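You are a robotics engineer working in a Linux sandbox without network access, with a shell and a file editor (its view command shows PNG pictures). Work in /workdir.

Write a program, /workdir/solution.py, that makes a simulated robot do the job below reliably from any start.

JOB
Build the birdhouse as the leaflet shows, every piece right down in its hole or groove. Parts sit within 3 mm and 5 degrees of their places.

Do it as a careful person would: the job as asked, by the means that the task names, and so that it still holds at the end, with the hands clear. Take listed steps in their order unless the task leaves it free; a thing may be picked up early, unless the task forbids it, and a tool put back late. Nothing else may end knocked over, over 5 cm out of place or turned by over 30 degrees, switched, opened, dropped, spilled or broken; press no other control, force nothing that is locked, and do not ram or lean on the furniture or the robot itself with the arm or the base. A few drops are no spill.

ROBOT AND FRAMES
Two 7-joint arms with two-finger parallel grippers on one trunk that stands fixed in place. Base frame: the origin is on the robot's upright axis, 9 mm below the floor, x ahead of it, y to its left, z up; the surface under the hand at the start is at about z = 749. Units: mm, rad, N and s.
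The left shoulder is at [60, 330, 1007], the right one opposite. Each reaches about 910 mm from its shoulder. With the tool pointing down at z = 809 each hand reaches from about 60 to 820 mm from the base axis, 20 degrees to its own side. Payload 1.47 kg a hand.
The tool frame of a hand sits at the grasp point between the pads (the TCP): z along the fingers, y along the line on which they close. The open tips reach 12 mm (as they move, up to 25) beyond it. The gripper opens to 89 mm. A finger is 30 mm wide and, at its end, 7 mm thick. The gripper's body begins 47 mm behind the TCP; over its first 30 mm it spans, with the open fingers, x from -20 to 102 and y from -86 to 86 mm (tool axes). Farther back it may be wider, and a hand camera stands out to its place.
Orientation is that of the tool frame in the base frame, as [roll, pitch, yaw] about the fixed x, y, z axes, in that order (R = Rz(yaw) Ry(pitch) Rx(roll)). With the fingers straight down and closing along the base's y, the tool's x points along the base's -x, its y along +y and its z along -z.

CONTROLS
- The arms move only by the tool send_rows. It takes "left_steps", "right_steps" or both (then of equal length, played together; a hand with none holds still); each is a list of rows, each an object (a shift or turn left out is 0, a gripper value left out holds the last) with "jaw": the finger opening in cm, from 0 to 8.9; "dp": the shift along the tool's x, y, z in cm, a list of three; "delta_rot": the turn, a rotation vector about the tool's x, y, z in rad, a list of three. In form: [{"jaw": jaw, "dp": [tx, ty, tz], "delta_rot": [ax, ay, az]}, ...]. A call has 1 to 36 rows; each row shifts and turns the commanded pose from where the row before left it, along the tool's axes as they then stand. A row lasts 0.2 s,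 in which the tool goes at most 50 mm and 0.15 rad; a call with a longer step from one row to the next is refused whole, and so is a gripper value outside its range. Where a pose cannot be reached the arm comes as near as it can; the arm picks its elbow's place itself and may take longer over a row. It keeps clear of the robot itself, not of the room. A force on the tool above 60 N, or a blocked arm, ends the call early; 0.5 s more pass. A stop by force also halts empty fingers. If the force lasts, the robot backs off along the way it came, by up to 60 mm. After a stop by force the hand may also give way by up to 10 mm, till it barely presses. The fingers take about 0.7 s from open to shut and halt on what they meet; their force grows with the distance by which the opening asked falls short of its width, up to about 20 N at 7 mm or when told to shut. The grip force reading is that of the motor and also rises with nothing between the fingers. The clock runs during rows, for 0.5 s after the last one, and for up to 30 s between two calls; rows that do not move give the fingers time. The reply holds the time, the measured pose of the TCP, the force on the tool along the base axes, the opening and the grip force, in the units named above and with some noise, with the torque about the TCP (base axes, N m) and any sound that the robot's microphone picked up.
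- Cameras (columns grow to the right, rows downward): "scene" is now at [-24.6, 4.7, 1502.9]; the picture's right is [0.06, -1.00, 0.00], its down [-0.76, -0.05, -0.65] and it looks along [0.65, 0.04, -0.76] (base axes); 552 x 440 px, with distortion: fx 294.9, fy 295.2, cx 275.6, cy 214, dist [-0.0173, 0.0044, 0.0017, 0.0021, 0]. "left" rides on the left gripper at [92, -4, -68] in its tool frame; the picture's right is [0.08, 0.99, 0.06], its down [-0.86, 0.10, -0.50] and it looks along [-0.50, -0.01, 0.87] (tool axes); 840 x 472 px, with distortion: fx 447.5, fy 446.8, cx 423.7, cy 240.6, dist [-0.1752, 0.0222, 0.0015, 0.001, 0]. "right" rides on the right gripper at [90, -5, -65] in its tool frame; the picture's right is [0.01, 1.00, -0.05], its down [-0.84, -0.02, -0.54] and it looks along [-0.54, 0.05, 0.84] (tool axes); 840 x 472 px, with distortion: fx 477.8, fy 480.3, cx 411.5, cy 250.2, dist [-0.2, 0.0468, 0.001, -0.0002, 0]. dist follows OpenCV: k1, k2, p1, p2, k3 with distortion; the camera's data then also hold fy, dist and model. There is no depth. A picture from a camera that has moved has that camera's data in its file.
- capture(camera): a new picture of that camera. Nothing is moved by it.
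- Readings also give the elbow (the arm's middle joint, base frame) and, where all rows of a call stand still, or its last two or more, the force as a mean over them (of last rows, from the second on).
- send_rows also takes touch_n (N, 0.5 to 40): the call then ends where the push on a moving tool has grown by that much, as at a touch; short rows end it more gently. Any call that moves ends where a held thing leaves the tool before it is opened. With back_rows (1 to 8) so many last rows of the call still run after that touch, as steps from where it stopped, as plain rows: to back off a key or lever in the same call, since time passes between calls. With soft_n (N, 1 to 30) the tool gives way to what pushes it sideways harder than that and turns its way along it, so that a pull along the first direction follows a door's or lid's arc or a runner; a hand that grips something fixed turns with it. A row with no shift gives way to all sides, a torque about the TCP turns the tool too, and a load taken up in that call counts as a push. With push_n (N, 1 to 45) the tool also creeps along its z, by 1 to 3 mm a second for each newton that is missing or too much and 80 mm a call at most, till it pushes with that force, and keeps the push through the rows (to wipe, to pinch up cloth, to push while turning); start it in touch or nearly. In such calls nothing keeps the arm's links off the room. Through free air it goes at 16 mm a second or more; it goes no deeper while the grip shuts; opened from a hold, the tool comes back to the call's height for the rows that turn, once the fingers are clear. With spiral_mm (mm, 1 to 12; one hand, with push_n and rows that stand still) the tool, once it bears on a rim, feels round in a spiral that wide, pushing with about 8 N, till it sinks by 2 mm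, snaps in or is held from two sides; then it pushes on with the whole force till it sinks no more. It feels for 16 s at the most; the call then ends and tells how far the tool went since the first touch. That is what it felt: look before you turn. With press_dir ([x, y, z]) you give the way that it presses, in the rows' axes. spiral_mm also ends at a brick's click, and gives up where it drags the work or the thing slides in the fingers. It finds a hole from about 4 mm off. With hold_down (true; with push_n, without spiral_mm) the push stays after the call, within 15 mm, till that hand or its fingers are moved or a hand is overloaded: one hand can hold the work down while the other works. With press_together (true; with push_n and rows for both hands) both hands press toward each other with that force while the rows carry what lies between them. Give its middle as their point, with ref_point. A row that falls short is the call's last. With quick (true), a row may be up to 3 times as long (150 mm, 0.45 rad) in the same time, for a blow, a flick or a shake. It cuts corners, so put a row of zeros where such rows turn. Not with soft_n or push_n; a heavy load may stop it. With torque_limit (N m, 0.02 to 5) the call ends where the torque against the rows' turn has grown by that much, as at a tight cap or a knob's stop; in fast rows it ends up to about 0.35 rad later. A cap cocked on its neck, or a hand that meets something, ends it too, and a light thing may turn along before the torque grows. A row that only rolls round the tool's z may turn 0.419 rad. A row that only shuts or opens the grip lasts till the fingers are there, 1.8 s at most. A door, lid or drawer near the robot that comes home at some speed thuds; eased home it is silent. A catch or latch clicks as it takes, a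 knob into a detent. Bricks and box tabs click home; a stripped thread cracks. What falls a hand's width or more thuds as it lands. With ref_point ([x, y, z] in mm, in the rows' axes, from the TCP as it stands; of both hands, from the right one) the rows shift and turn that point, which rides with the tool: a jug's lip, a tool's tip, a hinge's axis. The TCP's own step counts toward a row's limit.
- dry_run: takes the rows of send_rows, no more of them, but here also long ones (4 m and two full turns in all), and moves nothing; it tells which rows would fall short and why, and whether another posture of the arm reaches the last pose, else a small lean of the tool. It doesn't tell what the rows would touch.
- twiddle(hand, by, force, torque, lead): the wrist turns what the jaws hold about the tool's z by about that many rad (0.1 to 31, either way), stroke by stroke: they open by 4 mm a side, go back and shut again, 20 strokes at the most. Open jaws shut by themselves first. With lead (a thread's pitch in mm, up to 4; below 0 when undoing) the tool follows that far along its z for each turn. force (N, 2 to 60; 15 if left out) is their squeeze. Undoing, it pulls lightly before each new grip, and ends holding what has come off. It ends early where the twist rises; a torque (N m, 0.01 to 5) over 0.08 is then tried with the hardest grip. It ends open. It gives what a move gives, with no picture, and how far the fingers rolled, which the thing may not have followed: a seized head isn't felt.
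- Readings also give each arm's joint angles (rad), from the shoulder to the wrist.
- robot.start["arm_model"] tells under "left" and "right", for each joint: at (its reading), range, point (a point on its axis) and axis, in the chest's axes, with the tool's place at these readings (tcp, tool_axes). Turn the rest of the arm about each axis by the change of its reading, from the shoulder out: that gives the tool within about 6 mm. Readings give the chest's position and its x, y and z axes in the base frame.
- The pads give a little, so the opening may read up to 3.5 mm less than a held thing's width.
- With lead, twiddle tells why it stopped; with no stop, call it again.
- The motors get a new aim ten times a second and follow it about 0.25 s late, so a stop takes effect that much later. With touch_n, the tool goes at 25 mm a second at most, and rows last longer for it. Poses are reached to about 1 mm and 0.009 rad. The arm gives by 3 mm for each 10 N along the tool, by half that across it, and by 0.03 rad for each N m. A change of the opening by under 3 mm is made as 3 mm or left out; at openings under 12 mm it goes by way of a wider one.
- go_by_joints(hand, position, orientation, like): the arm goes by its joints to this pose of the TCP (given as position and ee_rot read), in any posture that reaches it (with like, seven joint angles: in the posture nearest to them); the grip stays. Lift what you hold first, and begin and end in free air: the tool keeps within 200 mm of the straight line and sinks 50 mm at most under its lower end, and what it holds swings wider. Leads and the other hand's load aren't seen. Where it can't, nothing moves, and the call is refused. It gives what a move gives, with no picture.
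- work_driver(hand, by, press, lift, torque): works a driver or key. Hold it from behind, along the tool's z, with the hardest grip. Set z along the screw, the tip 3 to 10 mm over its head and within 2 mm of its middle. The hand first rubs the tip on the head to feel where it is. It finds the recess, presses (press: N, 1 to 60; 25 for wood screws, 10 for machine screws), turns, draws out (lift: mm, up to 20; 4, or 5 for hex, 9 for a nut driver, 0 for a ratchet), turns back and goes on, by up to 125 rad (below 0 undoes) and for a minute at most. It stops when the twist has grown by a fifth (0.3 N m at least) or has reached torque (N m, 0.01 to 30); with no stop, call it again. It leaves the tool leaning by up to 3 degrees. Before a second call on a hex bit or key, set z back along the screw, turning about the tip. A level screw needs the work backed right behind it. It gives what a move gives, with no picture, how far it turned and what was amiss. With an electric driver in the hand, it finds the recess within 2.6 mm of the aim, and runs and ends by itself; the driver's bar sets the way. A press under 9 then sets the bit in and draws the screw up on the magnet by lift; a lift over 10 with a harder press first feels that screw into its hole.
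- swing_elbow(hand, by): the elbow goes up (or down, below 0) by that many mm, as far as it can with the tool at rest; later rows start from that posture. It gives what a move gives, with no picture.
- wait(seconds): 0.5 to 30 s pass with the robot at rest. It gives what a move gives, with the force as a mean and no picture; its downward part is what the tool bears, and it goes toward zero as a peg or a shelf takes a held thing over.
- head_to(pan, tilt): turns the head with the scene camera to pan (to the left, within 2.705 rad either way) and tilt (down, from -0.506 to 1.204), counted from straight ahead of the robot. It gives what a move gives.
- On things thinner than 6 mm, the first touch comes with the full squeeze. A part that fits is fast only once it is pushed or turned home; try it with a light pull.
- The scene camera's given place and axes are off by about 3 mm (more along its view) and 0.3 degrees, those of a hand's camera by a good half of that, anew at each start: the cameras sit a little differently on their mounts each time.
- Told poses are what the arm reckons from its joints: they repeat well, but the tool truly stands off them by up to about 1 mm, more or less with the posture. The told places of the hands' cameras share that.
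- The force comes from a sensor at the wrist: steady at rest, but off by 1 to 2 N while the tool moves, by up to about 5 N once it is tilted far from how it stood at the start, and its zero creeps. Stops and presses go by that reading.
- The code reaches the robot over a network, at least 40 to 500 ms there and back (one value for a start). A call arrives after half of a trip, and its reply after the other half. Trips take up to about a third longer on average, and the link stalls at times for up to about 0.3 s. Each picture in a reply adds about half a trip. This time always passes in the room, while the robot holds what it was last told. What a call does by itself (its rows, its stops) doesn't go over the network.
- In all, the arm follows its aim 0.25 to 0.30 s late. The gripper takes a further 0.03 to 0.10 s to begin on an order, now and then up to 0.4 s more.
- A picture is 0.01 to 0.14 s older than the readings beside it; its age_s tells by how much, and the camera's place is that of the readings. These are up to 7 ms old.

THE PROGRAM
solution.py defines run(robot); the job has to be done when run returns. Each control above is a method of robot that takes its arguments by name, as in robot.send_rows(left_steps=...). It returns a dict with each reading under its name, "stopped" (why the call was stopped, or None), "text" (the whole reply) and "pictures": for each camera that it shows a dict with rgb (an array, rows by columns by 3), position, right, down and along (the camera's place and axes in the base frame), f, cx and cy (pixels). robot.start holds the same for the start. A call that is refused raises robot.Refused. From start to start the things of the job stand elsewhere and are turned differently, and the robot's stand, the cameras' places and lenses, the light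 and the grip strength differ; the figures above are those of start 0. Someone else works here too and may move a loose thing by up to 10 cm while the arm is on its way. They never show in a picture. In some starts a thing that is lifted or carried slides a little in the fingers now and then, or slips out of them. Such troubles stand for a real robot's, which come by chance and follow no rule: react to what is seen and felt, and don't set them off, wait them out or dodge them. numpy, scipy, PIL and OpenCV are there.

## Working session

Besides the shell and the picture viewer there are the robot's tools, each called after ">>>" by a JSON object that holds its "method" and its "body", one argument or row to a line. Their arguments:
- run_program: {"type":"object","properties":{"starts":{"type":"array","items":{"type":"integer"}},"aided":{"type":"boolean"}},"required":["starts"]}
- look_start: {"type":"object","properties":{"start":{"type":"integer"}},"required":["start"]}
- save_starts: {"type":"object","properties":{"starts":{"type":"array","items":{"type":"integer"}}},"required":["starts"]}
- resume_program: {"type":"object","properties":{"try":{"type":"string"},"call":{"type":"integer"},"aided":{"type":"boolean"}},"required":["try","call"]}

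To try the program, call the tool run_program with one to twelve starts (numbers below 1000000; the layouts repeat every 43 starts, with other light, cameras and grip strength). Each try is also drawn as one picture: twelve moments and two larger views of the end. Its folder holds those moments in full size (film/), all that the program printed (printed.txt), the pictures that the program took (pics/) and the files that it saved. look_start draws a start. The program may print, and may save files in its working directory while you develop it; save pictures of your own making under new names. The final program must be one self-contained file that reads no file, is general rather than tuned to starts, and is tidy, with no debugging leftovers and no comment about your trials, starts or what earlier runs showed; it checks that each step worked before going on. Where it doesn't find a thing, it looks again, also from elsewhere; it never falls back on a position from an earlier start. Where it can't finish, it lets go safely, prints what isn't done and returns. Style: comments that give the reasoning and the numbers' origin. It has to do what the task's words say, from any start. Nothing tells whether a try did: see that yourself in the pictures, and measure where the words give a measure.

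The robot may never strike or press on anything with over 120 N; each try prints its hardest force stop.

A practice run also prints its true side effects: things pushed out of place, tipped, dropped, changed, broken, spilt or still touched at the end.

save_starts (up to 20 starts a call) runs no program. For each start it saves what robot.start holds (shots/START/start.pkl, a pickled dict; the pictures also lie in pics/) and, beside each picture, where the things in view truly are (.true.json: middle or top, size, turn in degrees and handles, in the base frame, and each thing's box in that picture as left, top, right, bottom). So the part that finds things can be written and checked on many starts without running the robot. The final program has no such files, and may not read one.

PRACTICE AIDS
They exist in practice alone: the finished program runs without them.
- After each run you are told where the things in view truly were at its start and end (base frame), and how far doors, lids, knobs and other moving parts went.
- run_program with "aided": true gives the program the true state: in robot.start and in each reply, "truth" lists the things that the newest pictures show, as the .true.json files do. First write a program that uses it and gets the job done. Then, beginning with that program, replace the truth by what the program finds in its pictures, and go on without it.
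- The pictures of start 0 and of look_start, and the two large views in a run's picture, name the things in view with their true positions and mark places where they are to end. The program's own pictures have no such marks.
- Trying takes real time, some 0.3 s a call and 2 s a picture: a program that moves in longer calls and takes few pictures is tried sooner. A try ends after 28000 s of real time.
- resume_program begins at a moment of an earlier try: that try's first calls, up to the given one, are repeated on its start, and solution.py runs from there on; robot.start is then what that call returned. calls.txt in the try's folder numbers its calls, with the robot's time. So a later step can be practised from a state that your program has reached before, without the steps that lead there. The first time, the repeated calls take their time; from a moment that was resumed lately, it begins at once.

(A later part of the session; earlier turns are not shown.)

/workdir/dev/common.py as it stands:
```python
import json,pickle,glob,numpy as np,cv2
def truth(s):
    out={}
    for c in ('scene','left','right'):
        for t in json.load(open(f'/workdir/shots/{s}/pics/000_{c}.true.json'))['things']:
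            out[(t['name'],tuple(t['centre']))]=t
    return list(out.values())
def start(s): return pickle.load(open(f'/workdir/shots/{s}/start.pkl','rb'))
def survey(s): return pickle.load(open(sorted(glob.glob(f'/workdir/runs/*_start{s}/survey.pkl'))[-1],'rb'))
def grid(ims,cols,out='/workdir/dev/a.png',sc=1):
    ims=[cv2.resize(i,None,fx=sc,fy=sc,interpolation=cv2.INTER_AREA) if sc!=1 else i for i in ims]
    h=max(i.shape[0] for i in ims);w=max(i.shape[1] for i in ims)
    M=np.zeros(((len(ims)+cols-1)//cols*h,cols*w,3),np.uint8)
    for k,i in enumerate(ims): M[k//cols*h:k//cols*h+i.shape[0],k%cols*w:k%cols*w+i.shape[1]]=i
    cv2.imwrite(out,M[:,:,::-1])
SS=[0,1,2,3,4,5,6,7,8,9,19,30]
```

```bash
cd /workdir/dev; wc -l src/*.py; cat build.sh; cat tools.py
```

```text
   13 src/05_debug.py
   89 src/10_frames.py
  276 src/20_shapes.py
  241 src/30_views.py
  182 src/40_search.py
  247 src/50_scene.py
  216 src/60_plans.py
  112 src/70_rig.py
  367 src/80_job.py
 1743 total
#!/bin/bash
# sol.py = sources + debug tail (for offline tools); "dbg" installs that; "go" installs the clean program
cd /workdir/dev
cat src/*.py debug_tail.py > sol.py
[ "$1" = "dbg" ] && cp sol.py /workdir/solution.py
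[ "$1" = "go" ] && cat $(ls src/*.py | grep -v 05_debug) | grep -vE '^\s*(if .*: )?(debug|snap)\(' > /workdir/solution.py
exit 0
import os
os.environ['OMP_NUM_THREADS']='1';os.environ['OPENBLAS_NUM_THREADS']='1'
from common import *
from sol import *
import sol,time
np.set_printoptions(suppress=True,precision=2,linewidth=200)
KIND={'pink door wall':'door wall','red chimney':'chimney','yellow perch':'perch','birdhouse floor':'floor','post block':'post rack','picket fence':'fence','green plain wall':'plain wall','cream window wall':'window wall','blue roof':'roof','wall block':'wall rack','pine ceiling board':'ceiling','grooved corner post':'post'}
def tool_of(r,h): return pose(r[h+'_position'],Rotation.from_euler('xyz',r[h+'_ee_rot']).as_matrix())
def load_views(s):
    V=[];D=survey(s)
    for d in D:
        r=d['read'];hands=[Thing('hand',tool_of(r,h),shape=hand_shape(round(r[h+'_opening']))) for h in('left','right')]
        v=View(d['pic'],d['cam'],np.eye(4),tool_of(r,d['cam']) if d['cam']!='scene' else None,hands);v.tag=d['tag'];V.append(v)
    return V
def true_things(s):
    T={(t['name'],tuple(t['centre'])):t for t in truth(s%43)}
    try: T.update({(t['name'],tuple(t['centre'])):t for d in survey(s) for t in d['truth']})
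    except IndexError: pass
    out=[]
    T=[t for t in T.values() if t["name"] in KIND]
    num=sum(np.dot(t['size'][:2],(SHAPES[KIND[t['name']]].high-SHAPES[KIND[t['name']]].low)[:2]) for t in T if 'block' not in t['name']);den=sum(((SHAPES[KIND[t['name']]].high-SHAPES[KIND[t['name']]].low)[:2]**2).sum() for t in T if 'block' not in t['name'])
    sc=num/den
    for t in T:
        th=Thing(KIND[t['name']],level(*t['centre'][:2],t['foot_top_z'][0],np.radians(t['yaw'])),sc);th.lying=t['tilt']>20;th.centre=np.array(t['centre'])
        if not any(o.kind==th.kind and norm(o.middle-th.middle)<5 for o in out): out.append(th)
    return out
def overlay(v,things,others=(),zoom=1,crop=None,pad=25):
    im=np.clip(v.rgb,0,255).astype(np.uint8)
    E=measure_edges(things,[v],list(things)+list(others),3,3)
    x0=y0=0
    if crop is not None:
        P=np.vstack([v.project(t.corners)[0] for t in crop]);x0,y0=np.clip(P.min(0)-pad,0,v.size-20).astype(int);x1,y1=np.clip(P.max(0)+pad,20,v.size).astype(int);im=im[y0:y1,x0:x1]
        if zoom>10: zoom=min(zoom/im.shape[0],zoom/im.shape[1])
    im=cv2.resize(im,None,fx=zoom,fy=zoom,interpolation=cv2.INTER_CUBIC if zoom>1 else cv2.INTER_AREA)
    for e in E:
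        for p,s in zip(e.pixels,e.support()):
            q=((p-(x0,y0)+.5)*zoom-.5).round().astype(int)
            if 0<=q[0]<im.shape[1]-1 and 0<=q[1]<im.shape[0]-1: im[q[1]:q[1]+2,q[0]:q[0]+2]=(0,255,255) if s>.4 else (255,0,255)
    return im
def true_scene(s):
    S=Scene();TT=true_things(s);S.scale=TT[0].scale;S.z=min(t.T[2,3] for t in TT);S.table=Thing('table',level(700,0,0),1,Shape([box(800,1600,0,S.z)]))
    for kind in('floor','post rack','wall rack','roof','ceiling','perch','chimney'):
        c=[t for t in TT if t.kind==kind]
        if not c: continue
        g=carried(S.kit(kind),c[0].T)
        if c[0].lying:
            r=S.rests(g[0])[1];g[0].T=level(*c[0].centre[:2],0,azimuth(c[0].T[:3,0]))@r
        S.things+=g
        for t in g[1:]:
            S.base[t]=g[0]
            if kind=='wall rack':
                q=min(TT,key=lambda q:norm(q.middle-t.middle));t.kind=q.kind if q.kind in WALLS and norm(q.middle-t.middle)<8 else None
        if kind=='wall rack':
            left=list(WALLS)
            for t in g[1:]:
                if t.kind: left.remove(t.kind)
            for t in g[1:]: t.kind=t.kind or left.pop();t.shape=SHAPES[t.kind]
    for t in truth(s):
        if 'leaflet' in t['name']: S.things.append(Thing('leaflet',level(*t['centre'][:2],S.z,np.radians(t['yaw'])),t['size'][0]/420));break
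    return S
class Rec:
    def __init__(self,s,run=None):
        self.dir=sorted(glob.glob(f'/workdir/runs/{run or "*"}_start{s}/rec.pkl'))[-1][:-8];self.__dict__.update(pickle.load(open(self.dir+'/rec.pkl','rb')));self.log=open(self.dir+'/log.txt').read().split('\n')
    def pic(self,n): return {**self.pics[n],'rgb':cv2.imdecode(self.pics[n]['rgb'],1)}
    def state(self,i,first=False):
        d=self.snaps[i]
        def un(x): return Thing(*x[:3],None if x[3] is None else FOREARM if x[3][0]=='forearm' else (hand_shape if x[3][0]=='hand' else bulk_shape)(x[3][1]))
        S=Scene();S.z,S.scale,S.tints=d['z'],d['scale'],d['tints'];S.table=Thing('table',d['table'][0],1,Shape([box(*2*d['table'][1][:2],0,S.z)]))
        S.things=[un(x) for x in d['things']];S.base={S.things[a]:S.things[b] for a,b in d['base'].items()};V=[]
        for n,c,T,tool,h,T0 in d['views']:
            v=View(self.pic(n),c,np.eye(4),tool,[un(x) for x in h]);v.T=T0 if first else T;V.append(v)
        return S,V
    def show(self,idx,kind=None,size=520,cols=None,pad=60):
        ims=[]
        for i in idx:
            S,V=self.state(i);crop=None
            if kind: crop=[min(S.all(kind),key=lambda t:norm(t.middle-V[0].tool[:3,3]))]
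            ims+=[overlay(v,S.things,zoom=size if crop else size/v.size[0],crop=crop,pad=pad) for v in V]
        grid(ims,cols or min(len(ims),4 if kind else 3))
class Fake:
    "kinematic stand-in that shows the nearest survey picture; for catching coding errors only"
    class Refused(Exception): pass
    def __init__(self,s):
        self.start=start(s);self.T={h:tool_of(self.start,h) for h in SIDE};self.o={h:89 for h in SIDE};self.D=survey(s);self.t=0
    def read(self):
        r={'stopped':None,'text':'','time':self.t}
        for h in SIDE: r.update({h+'_position':self.T[h][:3,3],h+'_ee_rot':Rotation.from_matrix(self.T[h][:3,:3]).as_euler('xyz'),h+'_opening':self.o[h],h+'_contact_force':[0,0,0],h+'_joint angles':[0,0,.4,0,0,0,0]})
        return r
    def send_rows(self,**k):
        for h in SIDE:
            for r in k.get(h+'_steps',[]):
                assert norm(np.array(r.get('dp',[0])))<=5 and norm(np.array(r.get('delta_rot',[0])))<=.15
                self.T[h]=self.T[h]@pose(np.array(r.get('dp',[0,0,0]))*10,rot(r.get('delta_rot',[0,0,0])));self.t+=.2
                if 'jaw' in r: self.o[h]=r['jaw']*10 or self.o[h]-OPEN_TO_TAKE
        self.t+=.8;return self.read()
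    def dry_run(self,**k): return {'text':''}
    def head_to(self,**k): return self.read()
    def go_by_joints(self,hand,position,orientation,like): self.T[hand]=pose(position,Rotation.from_euler('xyz',orientation).as_matrix());return self.read()
    def capture(self,camera): return {'pictures':{camera:min((d['pic'] for d in self.D if d['cam']==camera),key=lambda p:camera!='scene' and norm(p['position']-apply(self.T[camera],(90,0,-68))))}}
def show(items,size=440,pad=50,cols=4):
    ims=[]
    for s,i,k in items:
        S,V=(s if isinstance(s,Rec) else Rec(s)).state(i);c=[min(S.all(k),key=lambda t:min(norm(t.middle-v.tool[:3,3]) for v in V if v.tool is not None))] if k else None
        ims+=[overlay(v,S.things,zoom=size if k else size/v.size[0],crop=c,pad=pad) for v in V]
    grid(ims,cols)
```

```bash
cd /workdir/dev; cat src/80_job.py
```

```text
# ----------------------------------------------------------------------------------------------
# The job
# ----------------------------------------------------------------------------------------------

POST_TOP = FLOOR_TOP + 100
# The leaflet's steps 2 to 9: the piece, and each place of its foot on the floor (x, y, z, turn).
STEPS = [
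    ("post", [(*at, FLOOR_TOP - 13, 0) for at in POST_HOLES]),
    ("plain wall", [(0, HOUSE_Y + POST_AT, FLOOR_TOP, 0)]),
    ("window wall", [(x, HOUSE_Y, FLOOR_TOP, np.pi / 2) for x in (POST_AT, -POST_AT)]),
    ("door wall", [(0, HOUSE_Y - POST_AT, FLOOR_TOP, 0)]),
    ("perch", [(*PERCH_HOLE, FLOOR_TOP - HOLE_DEPTH, 0)]),
    ("fence", [(*at, FLOOR_TOP - HOLE_DEPTH, 0) for at in FENCE_SLOTS]),
    ("ceiling", [(0, HOUSE_Y, POST_TOP, 0)]),
    ("roof", [(0, HOUSE_Y, POST_TOP + 9, 0)]),
    ("chimney", [(0, HOUSE_Y, POST_TOP + 9 + 88 - 12, 0)]),
]

# Places of the TCP (x, y to its own side, z, lean forward) whose views cover what the arms reach.
SURVEYS = [[(360, 330, 1150, 0.52), (630, 330, 1130, 0.6), (590, 100, 1130, 0.6),
            (390, 100, 1150, 0.55)],
           [(300, 200, 1080, 0.3), (450, 400, 1060, 0.45), (720, 280, 1080, 0.5),
            (520, 60, 1050, 0.4)]]
TOUCH = 6  # N: well above the 2 N that the sensor is off while the tool moves
PUSH = 12  # N: enough for a chamfer to bend the arm by half a millimetre, and half the pads' hold


class Builder:
    def __init__(self, robot):
        self.robot, self.rig, self.scene = robot, Rig(robot), Scene()
        self.held = None  # the plan of the piece that is in a hand
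        self.seats = {}  # for each piece that is built in, its place in the floor's frame

    # Moving

    def bodies_at(self, hand):
        """A function that gives the arm's bodies, and its load, for a pose of the tool."""
        opening, plan = self.rig.opening(hand), self.held
        if plan and plan.hand == hand:
            return lambda T: arm_bodies(hand, T, opening) + [plan.piece.at(T @ inv(plan.grip))]
        return lambda T: arm_bodies(hand, T, opening)

    def obstacles(self, hand):
        load = [self.held.piece] if self.held and self.held.hand == hand else []
        return self.scene.besides(load) + self.rig.bodies(OTHER[hand])

    def move(self, hand, poses, step=45, **options):
        stopped = self.rig.move(hand, poses, step, **options)
        if self.held:
            self.held.piece.T = self.rig.tool(self.held.hand) @ inv(self.held.grip)
            if self.rig.opening(self.held.hand) < min(3, self.held.width - 3):
                raise Dropped(f"the {self.held.piece.kind} slipped out of the fingers")
        if stopped and "touch_n" not in options: debug("   stopped", stopped)
        return stopped

    def route(self, hand, end):
        return route(self.scene, hand, self.rig.tool(hand), end, self.bodies_at(hand),
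                     self.obstacles(hand))

    def follow(self, hand, across, down):
        for way in (across, down):
            if way:
                stopped = self.move(hand, way)
                off = norm(self.rig.tool(hand)[:3, 3] - way[-1][:3, 3])
                if off > 4: debug("   travel off", hand, off, way[-1][:3, 3])
                if stopped or off > 15:
                    raise Trouble(f"the {hand} arm didn't get where it was sent")
            if way is across:
                self.rig.unwind(hand)

    def travel(self, hand, end):
        lack, across, down = self.route(hand, end)
        if lack > 0.5: debug("   route lacks", lack)
        self.follow(hand, across, down)

    # Looking

    def sweep(self, places):
        views = []
        for hand in SIDE:
            for x, y, z, lean in places:
                self.follow(hand, [pose((x, y * SIDE[hand], z), attitude(-lean * Y, 0))], [])
                views.append(self.rig.look(hand))
            self.follow(hand, [home(hand)], [])
        return views + [self.rig.look("scene")]

    def survey(self):
        rig, scene = self.rig, self.scene
        for hand in SIDE:
            rig.go_by_joints(hand, home(hand), (2.2, 0, 1.55, 0))
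        rig.reading = self.robot.head_to(pan=0, tilt=0.9)
        views = self.sweep(SURVEYS[0])
        scene.find_table(views)
        if scene.find_missing(views):
            views += self.sweep(SURVEYS[1])
            missing = scene.find_missing(views)
            if missing:
                raise Trouble(f"the {missing} isn't to be seen")
        rig.mounts = settle_mounts(views)
        # Views with the cameras turned other ways tell their errors from the things' places.
        for hand in SIDE:
            for _ in range(3):
                def unlike(camera):
                    return -2 * min(norm(rotvec(inv(v.T) @ camera)) for v in views
                                    if v.camera == hand) + 2 * np.pi
                if self.watch_from(hand, scene.one("floor").middle + 80 * SIDE[hand] * Y, unlike):
                    views.append(rig.look(hand))
            self.travel(hand, home(hand))
        for _ in range(3):
            scene.calibrate(views)
            rig.mounts = settle_mounts(views)
        snap("survey", scene, views)

    def watch_from(self, hand, point, liking, keep_free=()):
        """Bring the hand to a good vantage on the point; tells whether there was one."""
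        now, things = self.rig.tool(hand), self.obstacles(hand)
        found = vantages(self.scene, hand, now, self.rig.lenses[hand], point,
                         things + list(keep_free), liking)
        for _, T in itertools.islice(found, 6):
            if T is not now:
                lack, across, down = self.route(hand, T)
                if lack > 10 or not self.rig.reaches(hand, [across + down]):
                    continue
                self.follow(hand, across, down)
            self.rig.jaws(hand, 89)
            return True
        return False

    def post_observer(self, plan, sink):
        """The working hand's camera can't tell well how the piece sits between the pads, so the
        other hand watches from the side, along the line on which the fingers close."""
        hand, piece, grip, width, goal = plan
        hover = shifted(goal, (sink + HOVER) * Z)
        working = [b for T in (goal, hover, shifted(hover, 60 * Z))
                   for b in arm_bodies(hand, T @ grip, width + OPEN_TO_TAKE) + [piece.at(T)]]
        fetching = [b for up in (0, 120)
                    for b in arm_bodies(hand, shifted(piece.T @ grip, up * Z), width)]
        screens = self.scene.besides([piece])
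        marks = piece.at(shifted(goal, sink * Z)).world(piece.shape.surface_samples(60)[0])
        marks = marks[marks[:, 2] <= np.median(marks[:, 2])]

        def liking(camera):
            sideways = abs(camera[:3, 2] @ (goal @ grip)[:3, 1])
            return 2.5 * (1 - sideways) ** 2 + 4 * hidden(camera[:3, 3], marks, screens).mean()

        point = piece.at(goal).middle + 0.4 * sink * Z
        if not self.watch_from(OTHER[hand], point, liking, working + fetching):
            debug("   no vantage")
            self.travel(OTHER[hand], home(OTHER[hand]))

    def find_again(self, thing, seats=()):
        """Look for a thing round where it was last, and at the seats; then on all the table."""
        scene, rig = self.scene, self.rig
        debug("   FIND AGAIN", thing.kind, thing.middle)
        spot = np.r_[thing.middle[:2], scene.z + 20]
        views = []
        for hand in sorted(SIDE, key=lambda hand: norm(rig.tool(hand)[:3, 3] - spot)):
            for _ in range(2):
                def unlike(camera):
                    return 4 * max([1 + camera[:3, 2] @ v.T[:3, 2] for v in views], default=0)
                if self.watch_from(hand, spot, unlike):
                    views.append(rig.look(hand))
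            self.travel(hand, home(hand))
        if not scene.refind(thing, views + [rig.look("scene")], (spot, 220), seats):
            if not scene.refind(thing, self.sweep(SURVEYS[0] + SURVEYS[1]), None, seats):
                raise Stuck(f"the {thing.kind} isn't to be seen any more")

    def measure(self, base, carriers):
        """See how the held piece sits in the fingers, and where the things are that it goes on."""
        hand, piece = self.held[:2]
        tool, things = self.rig.tool(hand), self.scene.things
        group = self.scene.group(base) if base else []
        piece.T = before = tool @ inv(self.held.grip)
        views = [self.rig.look(hand), self.rig.look(OTHER[hand])]
        between_pads = (3, 0.6, 3, 0.008, 0.06, 0.01)
        # All is reckoned against the working hand, so it is the other that has a double error.
        freedoms = [Freedom(views[1:], views[1].tool, (0.8, 0.8, 0.8, 0.0015, 0.0015, 0.0015))]
        if group:
            freedoms.append(on_table(group, 2, 0.015, 1))
            fit(group, views, things, freedoms, 12, 6)

        def slid(down, swing):
            copy = piece.at(shifted(tool @ pose(R=rot(swing * Y)) @ inv(tool) @ before, -down * Z))
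            fit([copy], views, self.scene.besides([piece]), [Freedom([copy], tool, between_pads)], 12, 6)
            share = edge_support([copy], views, self.scene.besides([piece]))[0]
            return share - 0.02 * (apart(copy, before) > 3), copy.T

        fits = [slid(down, 0) for down in range(-4, 32, 4)]
        if max(share for share, _ in fits) < 0.55:
            fits += [slid(down, swing) for down in range(0, 32, 6)
                     for swing in (0.12, -0.12, 0.25, -0.25, 0.4, -0.4)]
        piece.T = max(fits, key=lambda result: result[0])[1]
        freedoms += [Freedom([piece], tool, between_pads)]
        freedoms += [on_table([t], 0.4, 0.4 / t.shape.high[0]) for t in carriers]  # their play
        fit([piece] + group, views, things, freedoms, 5)
        shares = [edge_support(some, views, things)[0] for some in ([piece], group) if some]
        debug("   measure", np.array(shares), "slid", apply(piece.T @ inv(before), tool[:3, 3]) - tool[:3, 3], np.degrees(rotvec(piece.T @ inv(before))), "SLID" * int(apart(piece, before) > 4))
        snap("measure", self.scene, views)
        self.held = self.held._replace(grip=inv(piece.T) @ tool)
        if min(shares) < SURE:
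            raise Trouble(f"the {piece.kind} or its place isn't seen where it should be")

    # Handling

    def choose(self, pieces, goals, sink):
        for cost, plan in itertools.islice(plans(self.scene, pieces, goals, sink), 12):
            debug(" plan", plan.hand, cost, "width", plan.width, "lean", tilt_of(plan.grip) - np.pi, "t", self.rig.reading["time"])
            return plan
        raise Stuck(f"no hand can bring the {pieces[0].kind} to its place")

    def take(self, plan):
        rig, scene = self.rig, self.scene
        hand, piece, grip, width, _ = plan
        tips = arm_bodies(hand, piece.T @ grip, width)[0].corners[:, 2].min()
        over = piece.corners[:, 2].max() + 15 - tips  # raised by this, the fingers are above it
        high, planned = max(over + 15, scene.z + CRUISE - tips), piece.T
        self.travel(hand, shifted(planned @ grip, high * Z))
        for up in (high, over):
            if up < high:
                self.move(hand, [within_reach(hand, shifted(piece.T @ grip, up * Z))])
            if not scene.track(piece, [rig.look(hand)]):
                self.find_again(piece)
                raise Trouble(f"the {piece.kind} wasn't where it had been")
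            if apart(piece, planned) > 6:
                raise Trouble(f"the {piece.kind} has shifted")
        rig.jaws(hand, width + OPEN_TO_TAKE)
        tool = rig.tool(hand)
        if self.move(hand, [in_steps(tool, tool, piece.T @ grip)], 5, touch_n=TOUCH):
            self.move(hand, [tool], 10)
            raise Trouble(f"the fingers met something on their way to the {piece.kind}")
        rig.jaws(hand, 0)
        debug("   grip", rig.opening(hand), width, rig.reading[hand + "_contact_force"], "off", rig.tool(hand)[:3, 3] - (piece.T @ grip)[:3, 3])
        self.held = plan._replace(grip=inv(piece.T) @ rig.tool(hand))
        if not self.holds():
            self.leave()
            raise Trouble(f"the fingers missed the {piece.kind}")
        scene.base.pop(piece, None)
        self.move(hand, [shifted(rig.tool(hand), 20 * Z)], 5)

    def holds(self):
        """The pads give, so the opening may read up to 3.5 mm under the piece's width."""
        return -3.6 < self.rig.opening(self.held.hand) - self.held.width < 2.5

    def bearing_points(self, piece, seat):
        """Where a piece at its seat touches the built-in pieces, in the floor's frame."""
        rim = piece.at(seat).world(piece.shape.edge_samples()[0])
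        near = {t: rim[t.at(own).distance(rim) < 2] for t, own in self.seats.items()}
        return {t: points for t, points in near.items() if len(points)}

    def insert(self, base, seat, sink):
        """Put the held piece right down at the seat: a pose on the base, or else on the table."""
        rig, (hand, piece) = self.rig, self.held[:2]
        bearings = self.bearing_points(piece, seat) if base and base.kind == "floor" else {}

        def goal():
            if not bearings:
                return base.T @ seat if base else seat
            # The pieces that carry it have half a millimetre of play each.
            drawn = apply(base.T, np.vstack(list(bearings.values())))
            seen = np.vstack([apply(t.T @ inv(self.seats[t]), p) for t, p in bearings.items()])
            return level_move(drawn, seen) @ base.T @ seat

        def error():
            return piece.T[:3, 3] - goal()[:3, 3]

        def line_up(height):
            for _ in range(3):
                tool = rig.tool(hand)
                better = in_steps(tool, piece.T, shifted(goal(), height * Z))
                if np.allclose(better[:2], tool[:2], atol=1e-3) and abs(error()[2] - height) < 2:
                    break
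                self.move(hand, [better], 8)

        def lower(height, step, **options):
            return self.move(hand, [shifted(rig.tool(hand), (height - error()[2]) * Z)], step,
                             **options)

        self.travel(hand, shifted(goal() @ self.held.grip, (sink + HOVER) * Z))
        self.measure(base, bearings)
        for attempt in range(5):
            if error()[2] < sink + 2:
                lower(sink + 4, 6)
            if norm(error()[:2]) > 3:
                line_up(max(error()[2], sink + 10))
            line_up(sink + 4)
            self.measure(base, bearings)
            if error()[2] > sink + 1:
                line_up(sink + 4)
            debug("   error", error(), np.degrees(rotvec(piece.T @ inv(goal()))))
            stopped = sink > 15 and (lower(sink - 5, 1.5, touch_n=PUSH) or lower(5, 4, touch_n=PUSH))
            if not stopped:
                lower(-2.5, 1.5, touch_n=PUSH)
            debug("   down", error(), np.degrees(rotvec(piece.T @ inv(goal()))), rig.reading[hand + "_contact_force"], bool(rig.reading["stopped"]))
            self.measure(base, bearings)
            debug("   seen", error(), np.degrees(rotvec(piece.T @ inv(goal()))))
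            if error()[2] < 2.5:
                return
            debug("   MISSED")
        lower(sink + 10, 6)
        raise Trouble(f"the {piece.kind} doesn't go in")

    def leave(self):
        """Let go, and draw the fingers straight up."""
        hand, self.held = self.held.hand, None
        self.rig.jaws(hand, max(13, self.rig.opening(hand) + OPEN_TO_LEAVE))
        self.move(hand, [within_reach(hand, shifted(self.rig.tool(hand), up * Z))
                         for up in (20, 40, 60, 90)], 20)
        self.rig.jaws(hand, 89)

    def check(self, piece, base, seat):
        """Whether the piece, let go of, sits at its seat."""
        group = [t for t in self.scene.group(base) if t is not piece]
        views = [self.rig.look(hand) for hand in SIDE]
        freedoms = [Freedom([piece], piece.T, (1.5, 1.5, 2, 0.03, 0.03, 0.04)),
                    on_table(group, 2, 0.015, 0.3)] + arm_errors(views)
        fit([piece] + group, views, self.scene.things, freedoms, 10)
        share = edge_support([piece], views, self.scene.things)[0]
        off = piece.T[:3, 3] - (base.T @ seat)[:3, 3]
        debug("   check", share, off, np.degrees(rotvec(piece.T @ inv(base.T @ seat))))
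        snap("check", self.scene, views)
        return share > SURE and norm(off) < 2.5

    def put_in(self, kind, place):
        scene, floor = self.scene, self.scene.one("floor")
        sink = SINKS[kind] * scene.scale
        pieces = [t for t in scene.all(kind) if t not in self.seats]
        plan = self.choose(pieces, [floor.seat(*place)], sink)
        piece, origin, seat = plan.piece, plan.piece.T, inv(floor.T) @ plan.goal
        self.post_observer(plan, sink)
        try:
            self.take(plan)
            self.insert(floor, seat, sink)
        except Dropped:
            self.leave()
            self.find_again(piece, [origin, plan.goal])
            raise
        self.leave()
        if not self.check(piece, floor, seat):
            raise Stuck(f"the {kind} isn't seated")
        drawn = piece.at(floor.T @ seat)
        piece.T = level_move(drawn.corners, piece.corners) @ drawn.T
        self.seats[piece], scene.base[piece] = seat, floor

    def build(self):
        self.survey()
        for kind, places in STEPS:
            for place in places:
                for attempt in range(6):
                    debug(kind, place[:2])
                    try:
                        self.put_in(kind, place)
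                        break
                    except Trouble as trouble:
                        debug("   TROUBLE", trouble)
                        print(trouble)
                        if self.held:
                            raise
                else:
                    raise Stuck("too many tries")
        for hand in SIDE:
            self.travel(hand, home(hand))
        debug("DONE")
        print("done")


def run(robot):
    Builder(robot).build()
```

```bash
cd /workdir/dev; cat src/05_debug.py src/10_frames.py src/20_shapes.py; cat debug_tail.py
```

```text
LOG, SNAPS = [], []
def debug(*a):
    import numpy as np
    with np.printoptions(suppress=True, precision=2, linewidth=200):
        LOG.append(" ".join(str(round(float(x), 3) if isinstance(x, (float, np.floating)) else x) for x in a))
def snap(tag, scene, views):
    import numpy as np
    def pack(t):
        return (t.kind, t.T.copy(), t.scale, None if t.kind in SHAPES else t.shape.made)
    if LOG: LOG[-1] += " #%d" % len(SNAPS)
    SNAPS.append(dict(tag=tag, z=scene.z, scale=scene.scale, tints=dict(scene.tints), table=(scene.table.T, scene.table.shape.high), things=[pack(t) for t in scene.things],
                      base={scene.things.index(a): scene.things.index(b) for a, b in scene.base.items()},
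                      views=[(v.number, v.camera, v.T.copy(), v.tool, [pack(t) for t in v.hands], v.first) for v in views]))
import contextlib
import heapq
import itertools
from collections import namedtuple
from functools import lru_cache

import cv2
import numpy as np
from scipy.spatial import ConvexHull
from scipy.spatial.transform import Rotation

cv2.setNumThreads(1)

# ----------------------------------------------------------------------------------------------
# Poses: 4 x 4 matrices in the base frame, mm and rad
# ----------------------------------------------------------------------------------------------

X, Y, Z = np.eye(3)


def rot(vector):
    return cv2.Rodrigues(np.asarray(vector, float))[0]


def turn_between(a, b):
    """The shortest turn from one unit vector to another, as a rotation vector."""
    axis = np.cross(a, b)
    return np.arctan2(norm(axis), a @ b) * (unit(axis) if norm(axis) > 1e-8 else X)


def rotvec(R):
    return Rotation.from_matrix(R[:3, :3]).as_rotvec()


def pose(p=(0, 0, 0), R=None):
    T = np.eye(4)
    T[:3, 3] = p
    if R is not None:
        T[:3, :3] = R
    return T


def level(x, y, z, yaw=0.0):
    return pose((x, y, z), rot(yaw * Z))


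def inv(T):
    return pose(-T[:3, :3].T @ T[:3, 3], T[:3, :3].T)


def apply(T, points):
    return np.asarray(points, float) @ T[:3, :3].T + T[:3, 3]


def shifted(T, by):
    return pose(T[:3, 3] + by, T[:3, :3])


def norm(v):
    return np.linalg.norm(v, axis=-1)


def unit(v):
    return v / np.maximum(norm(v), 1e-9)[..., None]


def wrap(angle):
    return (angle + np.pi) % (2 * np.pi) - np.pi


def azimuth(v):
    return np.arctan2(v[1], v[0])


def corner_angle(a, b, opposite):
    return np.arccos(np.clip((a * a + b * b - opposite ** 2) / (2 * a * b), -1, 1))


def level_move(a, b):
    """The shift and the turn about z that best take the points a to the points b."""
    u, v = a - a.mean(0), b - b.mean(0)
    R = rot(np.arctan2(np.cross(u, v)[:, 2].sum(), (u * v)[:, :2].sum()) * Z)
    return pose((b.mean(0) - R @ a.mean(0)) * (1, 1, 0), R)


def tilt_of(T):
    return np.arccos(np.clip(T[2, 2], -1, 1))


# ----------------------------------------------------------------------------------------------
# Shapes: unions of convex prisms, with flat marks for holes and windows
# ----------------------------------------------------------------------------------------------

TABLE, WOOD, PINE, WHITE, CREAM, PINK, MINT, BLUE, YELLOW, RED, DARK = range(11)


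def rectangle(width, depth, x=0.0, y=0.0):
    return np.array([(-1, -1), (1, -1), (1, 1), (-1, 1)]) * (width / 2, depth / 2) + (x, y)


def circle(diameter, x=0.0, y=0.0):
    """A 20-gon whose sides are on average as far out as the circle."""
    a = np.arange(20) * np.pi / 10
    return 0.504 * diameter * np.stack([np.cos(a), np.sin(a)], 1) + (x, y)


def in_plane(outline, at, axis=2):
    return np.insert(np.asarray(outline, float), axis, at, axis=1)


class Prism:
    """A convex outline drawn out along one axis."""

    def __init__(self, outline, low, high, colour=DARK, axis=2):
        a, b = in_plane(outline, low, axis), in_plane(outline, high, axis)
        n = len(a)
        self.colour = colour
        self.corners = np.vstack([a, b])
        self.faces = [np.array([a[i - 1], a[i], b[i], b[i - 1]]) for i in range(n)] + [a, b]
        first = np.array([f[:3] for f in self.faces])
        normals = unit(np.cross(first[:, 1] - first[:, 0], first[:, 2] - first[:, 1]))
        outward = ((first[:, 0] - self.corners.mean(0)) * normals).sum(1)
        self.normals = m = normals * np.sign(outward)[:, None]
        self.offsets = (m * first[:, 0]).sum(1)
        self.edges = []
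        for i in range(n):
            self.edges += [(a[i - 1], a[i], m[i], m[n]), (b[i - 1], b[i], m[i], m[n + 1]),
                           (a[i], b[i], m[i], m[(i + 1) % n])]


def box(width, depth, low, high, colour=DARK, x=0.0, y=0.0):
    return Prism(rectangle(width, depth, x, y), low, high, colour)


class Mark:
    """A hole's mouth or a painted patch on a face that looks along +-axis."""

    def __init__(self, outline, at, colour=DARK, axis=2, side=1):
        self.corners = in_plane(outline, at, axis)
        self.normal = side * np.eye(3)[axis]
        self.colour = colour
        self.slab = Prism(outline, at - 0.1, at + 0.1, colour, axis)


class Shape:
    EDGE_STEP = 1.0  # mm between the samples along an edge

    def __init__(self, prisms, marks=(), turns=1):
        self.prisms, self.marks = prisms, marks
        self.paint = prisms[0].colour
        self.turns = turns  # so many turns about z look alike
        self.normals = np.vstack([p.normals for p in prisms])
        self.offsets = np.concatenate([p.offsets for p in prisms])
        self.starts = np.cumsum([0] + [len(p.offsets) for p in prisms[:-1]])
        self.corners = np.vstack([p.corners for p in prisms])
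        self.low, self.high = self.corners.min(0), self.corners.max(0)
        self.middle = (self.low + self.high) / 2
        self.radius = norm(self.corners - self.middle).max()

    def distance(self, points):
        """A lower bound of the distance to the surface; below 0 inside."""
        beyond = points @ self.normals.T - self.offsets
        return np.maximum.reduceat(beyond, self.starts, axis=1).min(1)

    def entries(self, eye, points, grow=0.0):
        """How far along each line from eye (0) to a point (1) it enters each prism, if at all."""
        along = (points - eye) @ self.normals.T
        along[np.abs(along) < 1e-9] = 1e-9
        t = (self.offsets + grow - self.normals @ eye) / along
        enter = np.maximum.reduceat(np.where(along < 0, t, 0), self.starts, axis=1)
        leave = np.minimum.reduceat(np.where(along > 0, t, 1), self.starts, axis=1)
        return np.where(enter < leave, enter, np.inf)

    @lru_cache(None)
    def edge_samples(self):
        """Points on the outer edges: place, direction and the normals of the two faces."""
        lines = [e for p in self.prisms for e in p.edges]
        lines += [(m.corners[i - 1], m.corners[i], m.normal, m.normal)
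                  for m in self.marks for i in range(len(m.corners))]
        rows = []
        for a, b, n1, n2 in lines:
            count = max(1, round(norm(b - a) / self.EDGE_STEP))
            points = a + np.outer((np.arange(count) + 0.5) / count, b - a)
            rows.append(np.hstack([points, np.tile(np.r_[unit(b - a), n1, n2], (count, 1))]))
        p, d, n1, n2 = np.split(np.vstack(rows), 4, axis=1)
        # Where another prism adjoins either face, this is a seam and not an edge.
        keep = norm(n1 - n2) < 1e-6
        keep |= ((self.distance(p + 0.3 * n1 - 0.1 * n2) > 0)
                 & (self.distance(p + 0.3 * n2 - 0.1 * n1) > 0))
        return p[keep], d[keep], n1[keep], n2[keep]

    @lru_cache(None)
    def surface_samples(self, count):
        """About count points spread over the outside: place, normal, colour, area of each."""
        fans = [(f[0], f[i - 1], f[i], n, p.colour) for p in self.prisms
                for f, n in zip(p.faces, p.normals) for i in range(2, len(f))]
        a, b, c, normals, colours = (np.array(column) for column in zip(*fans))
        areas = np.cumsum(norm(np.cross(b - a, c - a)) / 2)
        k = np.arange(count) + 0.5
        i = np.searchsorted(areas, k / count * areas[-1])
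        uv = np.outer(k, (0.754878, 0.569840)) % 1  # the evenly spread R2 sequence
        uv = np.where(uv.sum(1, keepdims=True) > 1, 1 - uv, uv)
        points = a[i] + uv[:, :1] * (b - a)[i] + uv[:, 1:] * (c - a)[i]
        normals, colours = normals[i], colours[i]
        for m in self.marks:
            colours[(points @ m.slab.normals.T < m.slab.offsets).all(1)] = m.colour
        keep = self.distance(points + 0.2 * normals) > 0
        return points[keep], normals[keep], colours[keep], areas[-1] / count

    @lru_cache(None)
    def rests(self):
        """The poses in which it can rest on the plane z = 0, the upright one first."""
        centre = self.surface_samples(400)[0].mean(0)
        planes = ConvexHull(self.corners).equations
        found = {}
        for plane in sorted(planes, key=lambda plane: plane[2]):
            foot = centre - (plane[:3] @ centre + plane[3]) * plane[:3]
            if (planes[:, :3] @ foot + planes[:, 3]).max() < 0.01:
                found.setdefault((round(plane[2], 1), round(plane[3])),
                                 pose(-plane[3] * Z, rot(turn_between(plane[:3], -Z))))
        return list(found.values())


# The kit at scale 1, as measured in rectified close-ups; all pieces share one scale, which is
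# measured at each start. Each piece's origin is the middle of its foot. The floor's y axis
# points to the back of the house.
FLOOR_TOP, RACK_TOP, HOLE_DEPTH = 22, 24, 14
HOUSE_Y, POST_AT = 26, 55
POST_HOLES = [(i * POST_AT, HOUSE_Y + j * POST_AT) for j in (1, -1) for i in (1, -1)]
PERCH_HOLE = (0, -62)
FENCE_SLOTS = [(50, -87), (-50, -87)]
RACK_POSTS = [(x, 45) for x in (-99, -33, 33, 99)]
RACK_FENCES = [(-90, -40), (90, -40)]
RACK_PERCH, RACK_CHIMNEY = (-24, -40), (26, -40)
RACK_WALLS = [(x, y) for x in (-64, 64) for y in (-45, 45)]
QUARTERS = list(itertools.product((1, -1), repeat=2))


def wall_shape(colour, patches):
    marks = [Mark(outline, 3 * side, paint, 1, side) for outline, paint in patches
             for side in (1, -1)]
    return Shape([box(95, 6, 0, 98.6, colour)], marks, 2)


def fence_shape():
    picket = np.array([(-6, 18), (6, 18), (6, 47), (0, 53), (-6, 47)])
    pickets = [Prism(picket + (x, 0), -4, 4, WHITE, 1) for x in (-24, -8, 8, 24)]
    return Shape([box(60, 8, 0, 18, WHITE), box(56, 4, 33, 39, WHITE)] + pickets, turns=2)


def roof_shape():
    slope = np.array([(80, 0), (80, 9), (10.5, 65), (5, 60)])
    gable = [(-70, 0), (70, 0), (70, 8), (5, 59), (-5, 59), (-70, 8)]
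    return Shape([box(22, 166, 61, 88, BLUE), Prism(slope, -83, 83, BLUE, 1),
                  Prism(slope * (-1, 1), -83, 83, BLUE, 1), Prism(gable, -72, 72, CREAM, 1)],
                 [Mark(rectangle(11, 11), 88)], 2)


SHAPES = {
    "floor": Shape(
        [box(190, 208, 0, FLOOR_TOP, WOOD)],
        [Mark(rectangle(15, 15, *at), FLOOR_TOP) for at in POST_HOLES]
        + [Mark(rectangle(61, 9, *at), FLOOR_TOP) for at in FENCE_SLOTS]
        + [Mark(circle(10.7, *PERCH_HOLE), FLOOR_TOP)]),
    "post rack": Shape(
        [box(260, 136, 0, RACK_TOP, WOOD)],
        [Mark(circle(10, *RACK_PERCH), RACK_TOP),
         Mark(rectangle(10, 10, *RACK_CHIMNEY), RACK_TOP)]),
    "wall rack": Shape([box(250, 120, 0, RACK_TOP, WOOD)], turns=2),
    "post": Shape(
        [box(14, 14, 0, 113, WHITE), Prism(circle(8), 113, 120.4, PINE)]
        + [box(8.4, 8.4, 13, 113, WHITE, 7.8 * i, 7.8 * j) for i, j in QUARTERS], turns=4),
    "plain wall": wall_shape(MINT, []),
    "window wall": wall_shape(CREAM, [(rectangle(57, 39, 0, 57), BLUE)]),
    "door wall": wall_shape(PINK, [(circle(32, 0, 62), DARK)]),
    "perch": Shape([Prism(circle(28), 44, 56, YELLOW), Prism(circle(10), 0, 44, PINE)], turns=24),
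    "fence": fence_shape(),
    "ceiling": Shape(
        [box(140, 140, 0, 9, PINE), box(29.5, 29.5, 9, 33, PINE)],
        [Mark(circle(9, i * POST_AT, j * POST_AT), 9) for i, j in QUARTERS], 4),
    "roof": roof_shape(),
    "chimney": Shape(
        [box(22, 22, 12, 41, RED), box(25.7, 25.7, 41, 45, RED), box(10, 10, 0, 12, PINE)],
        [Mark(circle(12), 45)], 4),
    "leaflet": Shape([Prism([(-95, 0), (95, 0), (42, 265)], -210, 210, WHITE, 0)]),
}


class Thing:
    """A shape at a pose and a scale."""

    def __init__(self, kind, T, scale=1.0, shape=None):
        self.kind, self.T, self.scale = kind, T, scale
        self.shape = shape or SHAPES[kind]

    def at(self, T):
        return Thing(self.kind, T, self.scale, self.shape)

    def world(self, points):
        return apply(self.T, self.scale * np.asarray(points))

    def local(self, points):
        return (points - self.T[:3, 3]) @ self.T[:3, :3] / self.scale

    def seat(self, x, y, z, yaw=0.0):
        return self.T @ level(*self.scale * np.array([x, y, z]), yaw)

    def distance(self, points):
        return self.scale * self.shape.distance(self.local(points))

    @property
    def middle(self):
        return self.world(self.shape.middle)

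    @property
    def radius(self):
        return self.scale * self.shape.radius

    @property
    def corners(self):
        return self.world(self.shape.corners)

    def gap(self, other, enough):
        """The distance to another thing, up to enough. The nearest points lie on an edge."""
        least = enough
        if (other.distance(self.middle[None])[0] < self.radius + enough
                and self.distance(other.middle[None])[0] < other.radius + enough):
            for a, b in ((self, other), (other, self)):
                points = b.local(a.world(a.shape.edge_samples()[0][::3]))
                outside = np.maximum(b.shape.low - points, points - b.shape.high).max(1)
                near = points[b.scale * outside < least]
                least = b.scale * b.shape.distance(near).min(initial=least / b.scale)
        return least


def finger_reach(opening):
    """How far the tips stand beyond the TCP: they swing on 55 mm links (12 open, 25 at most)."""
    return np.sqrt(55 ** 2 - (opening / 2 - 9) ** 2) - 30


@lru_cache(None)
def hand_shape(opening):
    """The gripper in its tool frame, as outlined in the other hand's pictures."""
    g, tip = opening / 2, finger_reach(opening)
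    prisms = [Prism([(-21, -47), (21, -47), (38, -150), (-38, -150)], -52, 52, axis=1)]
    knuckle = np.array([(g + 3, tip - 38), (g + 18, tip - 38), (min(g + 50, 86), tip - 66),
                        (min(g + 50, 86), tip - 85), (40, -95), (5, -47)])
    for side in (1, -1):
        prisms += [box(31, 6.5, tip - 42, tip, y=side * (g + 3.25)),
                   box(17, 13, tip - 42, tip - 5, y=side * (g + 6.5)),
                   Prism(knuckle * (side, 1), -15, 15, axis=0)]
    return Shape(prisms)



@lru_cache(None)
def bulk_shape(opening):
    """The gripper with its camera, the plug on its back and the wrist, for keeping clear."""
    return Shape(hand_shape(opening).prisms + [
        box(100, 60, -150, -52, x=70), box(30, 50, -150, -80, x=-43), box(90, 90, -300, -150)])


FOREARM = Shape([box(100, 120, -50, 390)])  # from the wrist's centre along z to the elbow




import pickle, traceback, time
FOREARM.made = ("forearm", 0)
def _tag(fn, name):
    def f(o):
        s = fn(o); s.made = (name, o); return s
    return f
hand_shape = _tag(hand_shape, "hand"); bulk_shape = _tag(bulk_shape, "bulk")
PICS, CALLS = [], []
_init = View.__init__
def _view(self, picture, *a, **k):
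    _init(self, picture, *a, **k); self.number = picture.get("number"); self.first = self.T.copy()
View.__init__ = _view
class Recorder:
    def __init__(self, robot): self.r = robot; self.start = robot.start; self.Refused = robot.Refused
    def __getattr__(self, name):
        def call(**k):
            try: out = getattr(self.r, name)(**k)
            except self.r.Refused as e:
                debug("REFUSED", name, str(e)[:300]); CALLS.append((name, k, str(e), len(LOG))); raise
            for p in (out.get("pictures") or {}).values():
                p["number"] = len(PICS); PICS.append({**p, "rgb": cv2.imencode(".png", p["rgb"])[1]})
            CALLS.append((name, k, {**out, "pictures": {c: p["number"] for c, p in (out.get("pictures") or {}).items()}}, len(LOG)))
            return out
        return call
_run = run
def run(robot):
    t = time.process_time()
    try: _run(Recorder(robot))
    except Exception:
        debug(traceback.format_exc()); print(LOG[-1][-200:])
    open("log.txt", "w").write("\n".join(LOG) + "\n")
    pickle.dump(dict(pics=PICS, calls=CALLS, snaps=SNAPS, start={k: v for k, v in robot.start.items() if k != "pictures"}), open("rec.pkl", "wb"))
    print("cpu %.0f pics %d calls %d" % (time.process_time() - t, len(PICS), len(CALLS)))
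```

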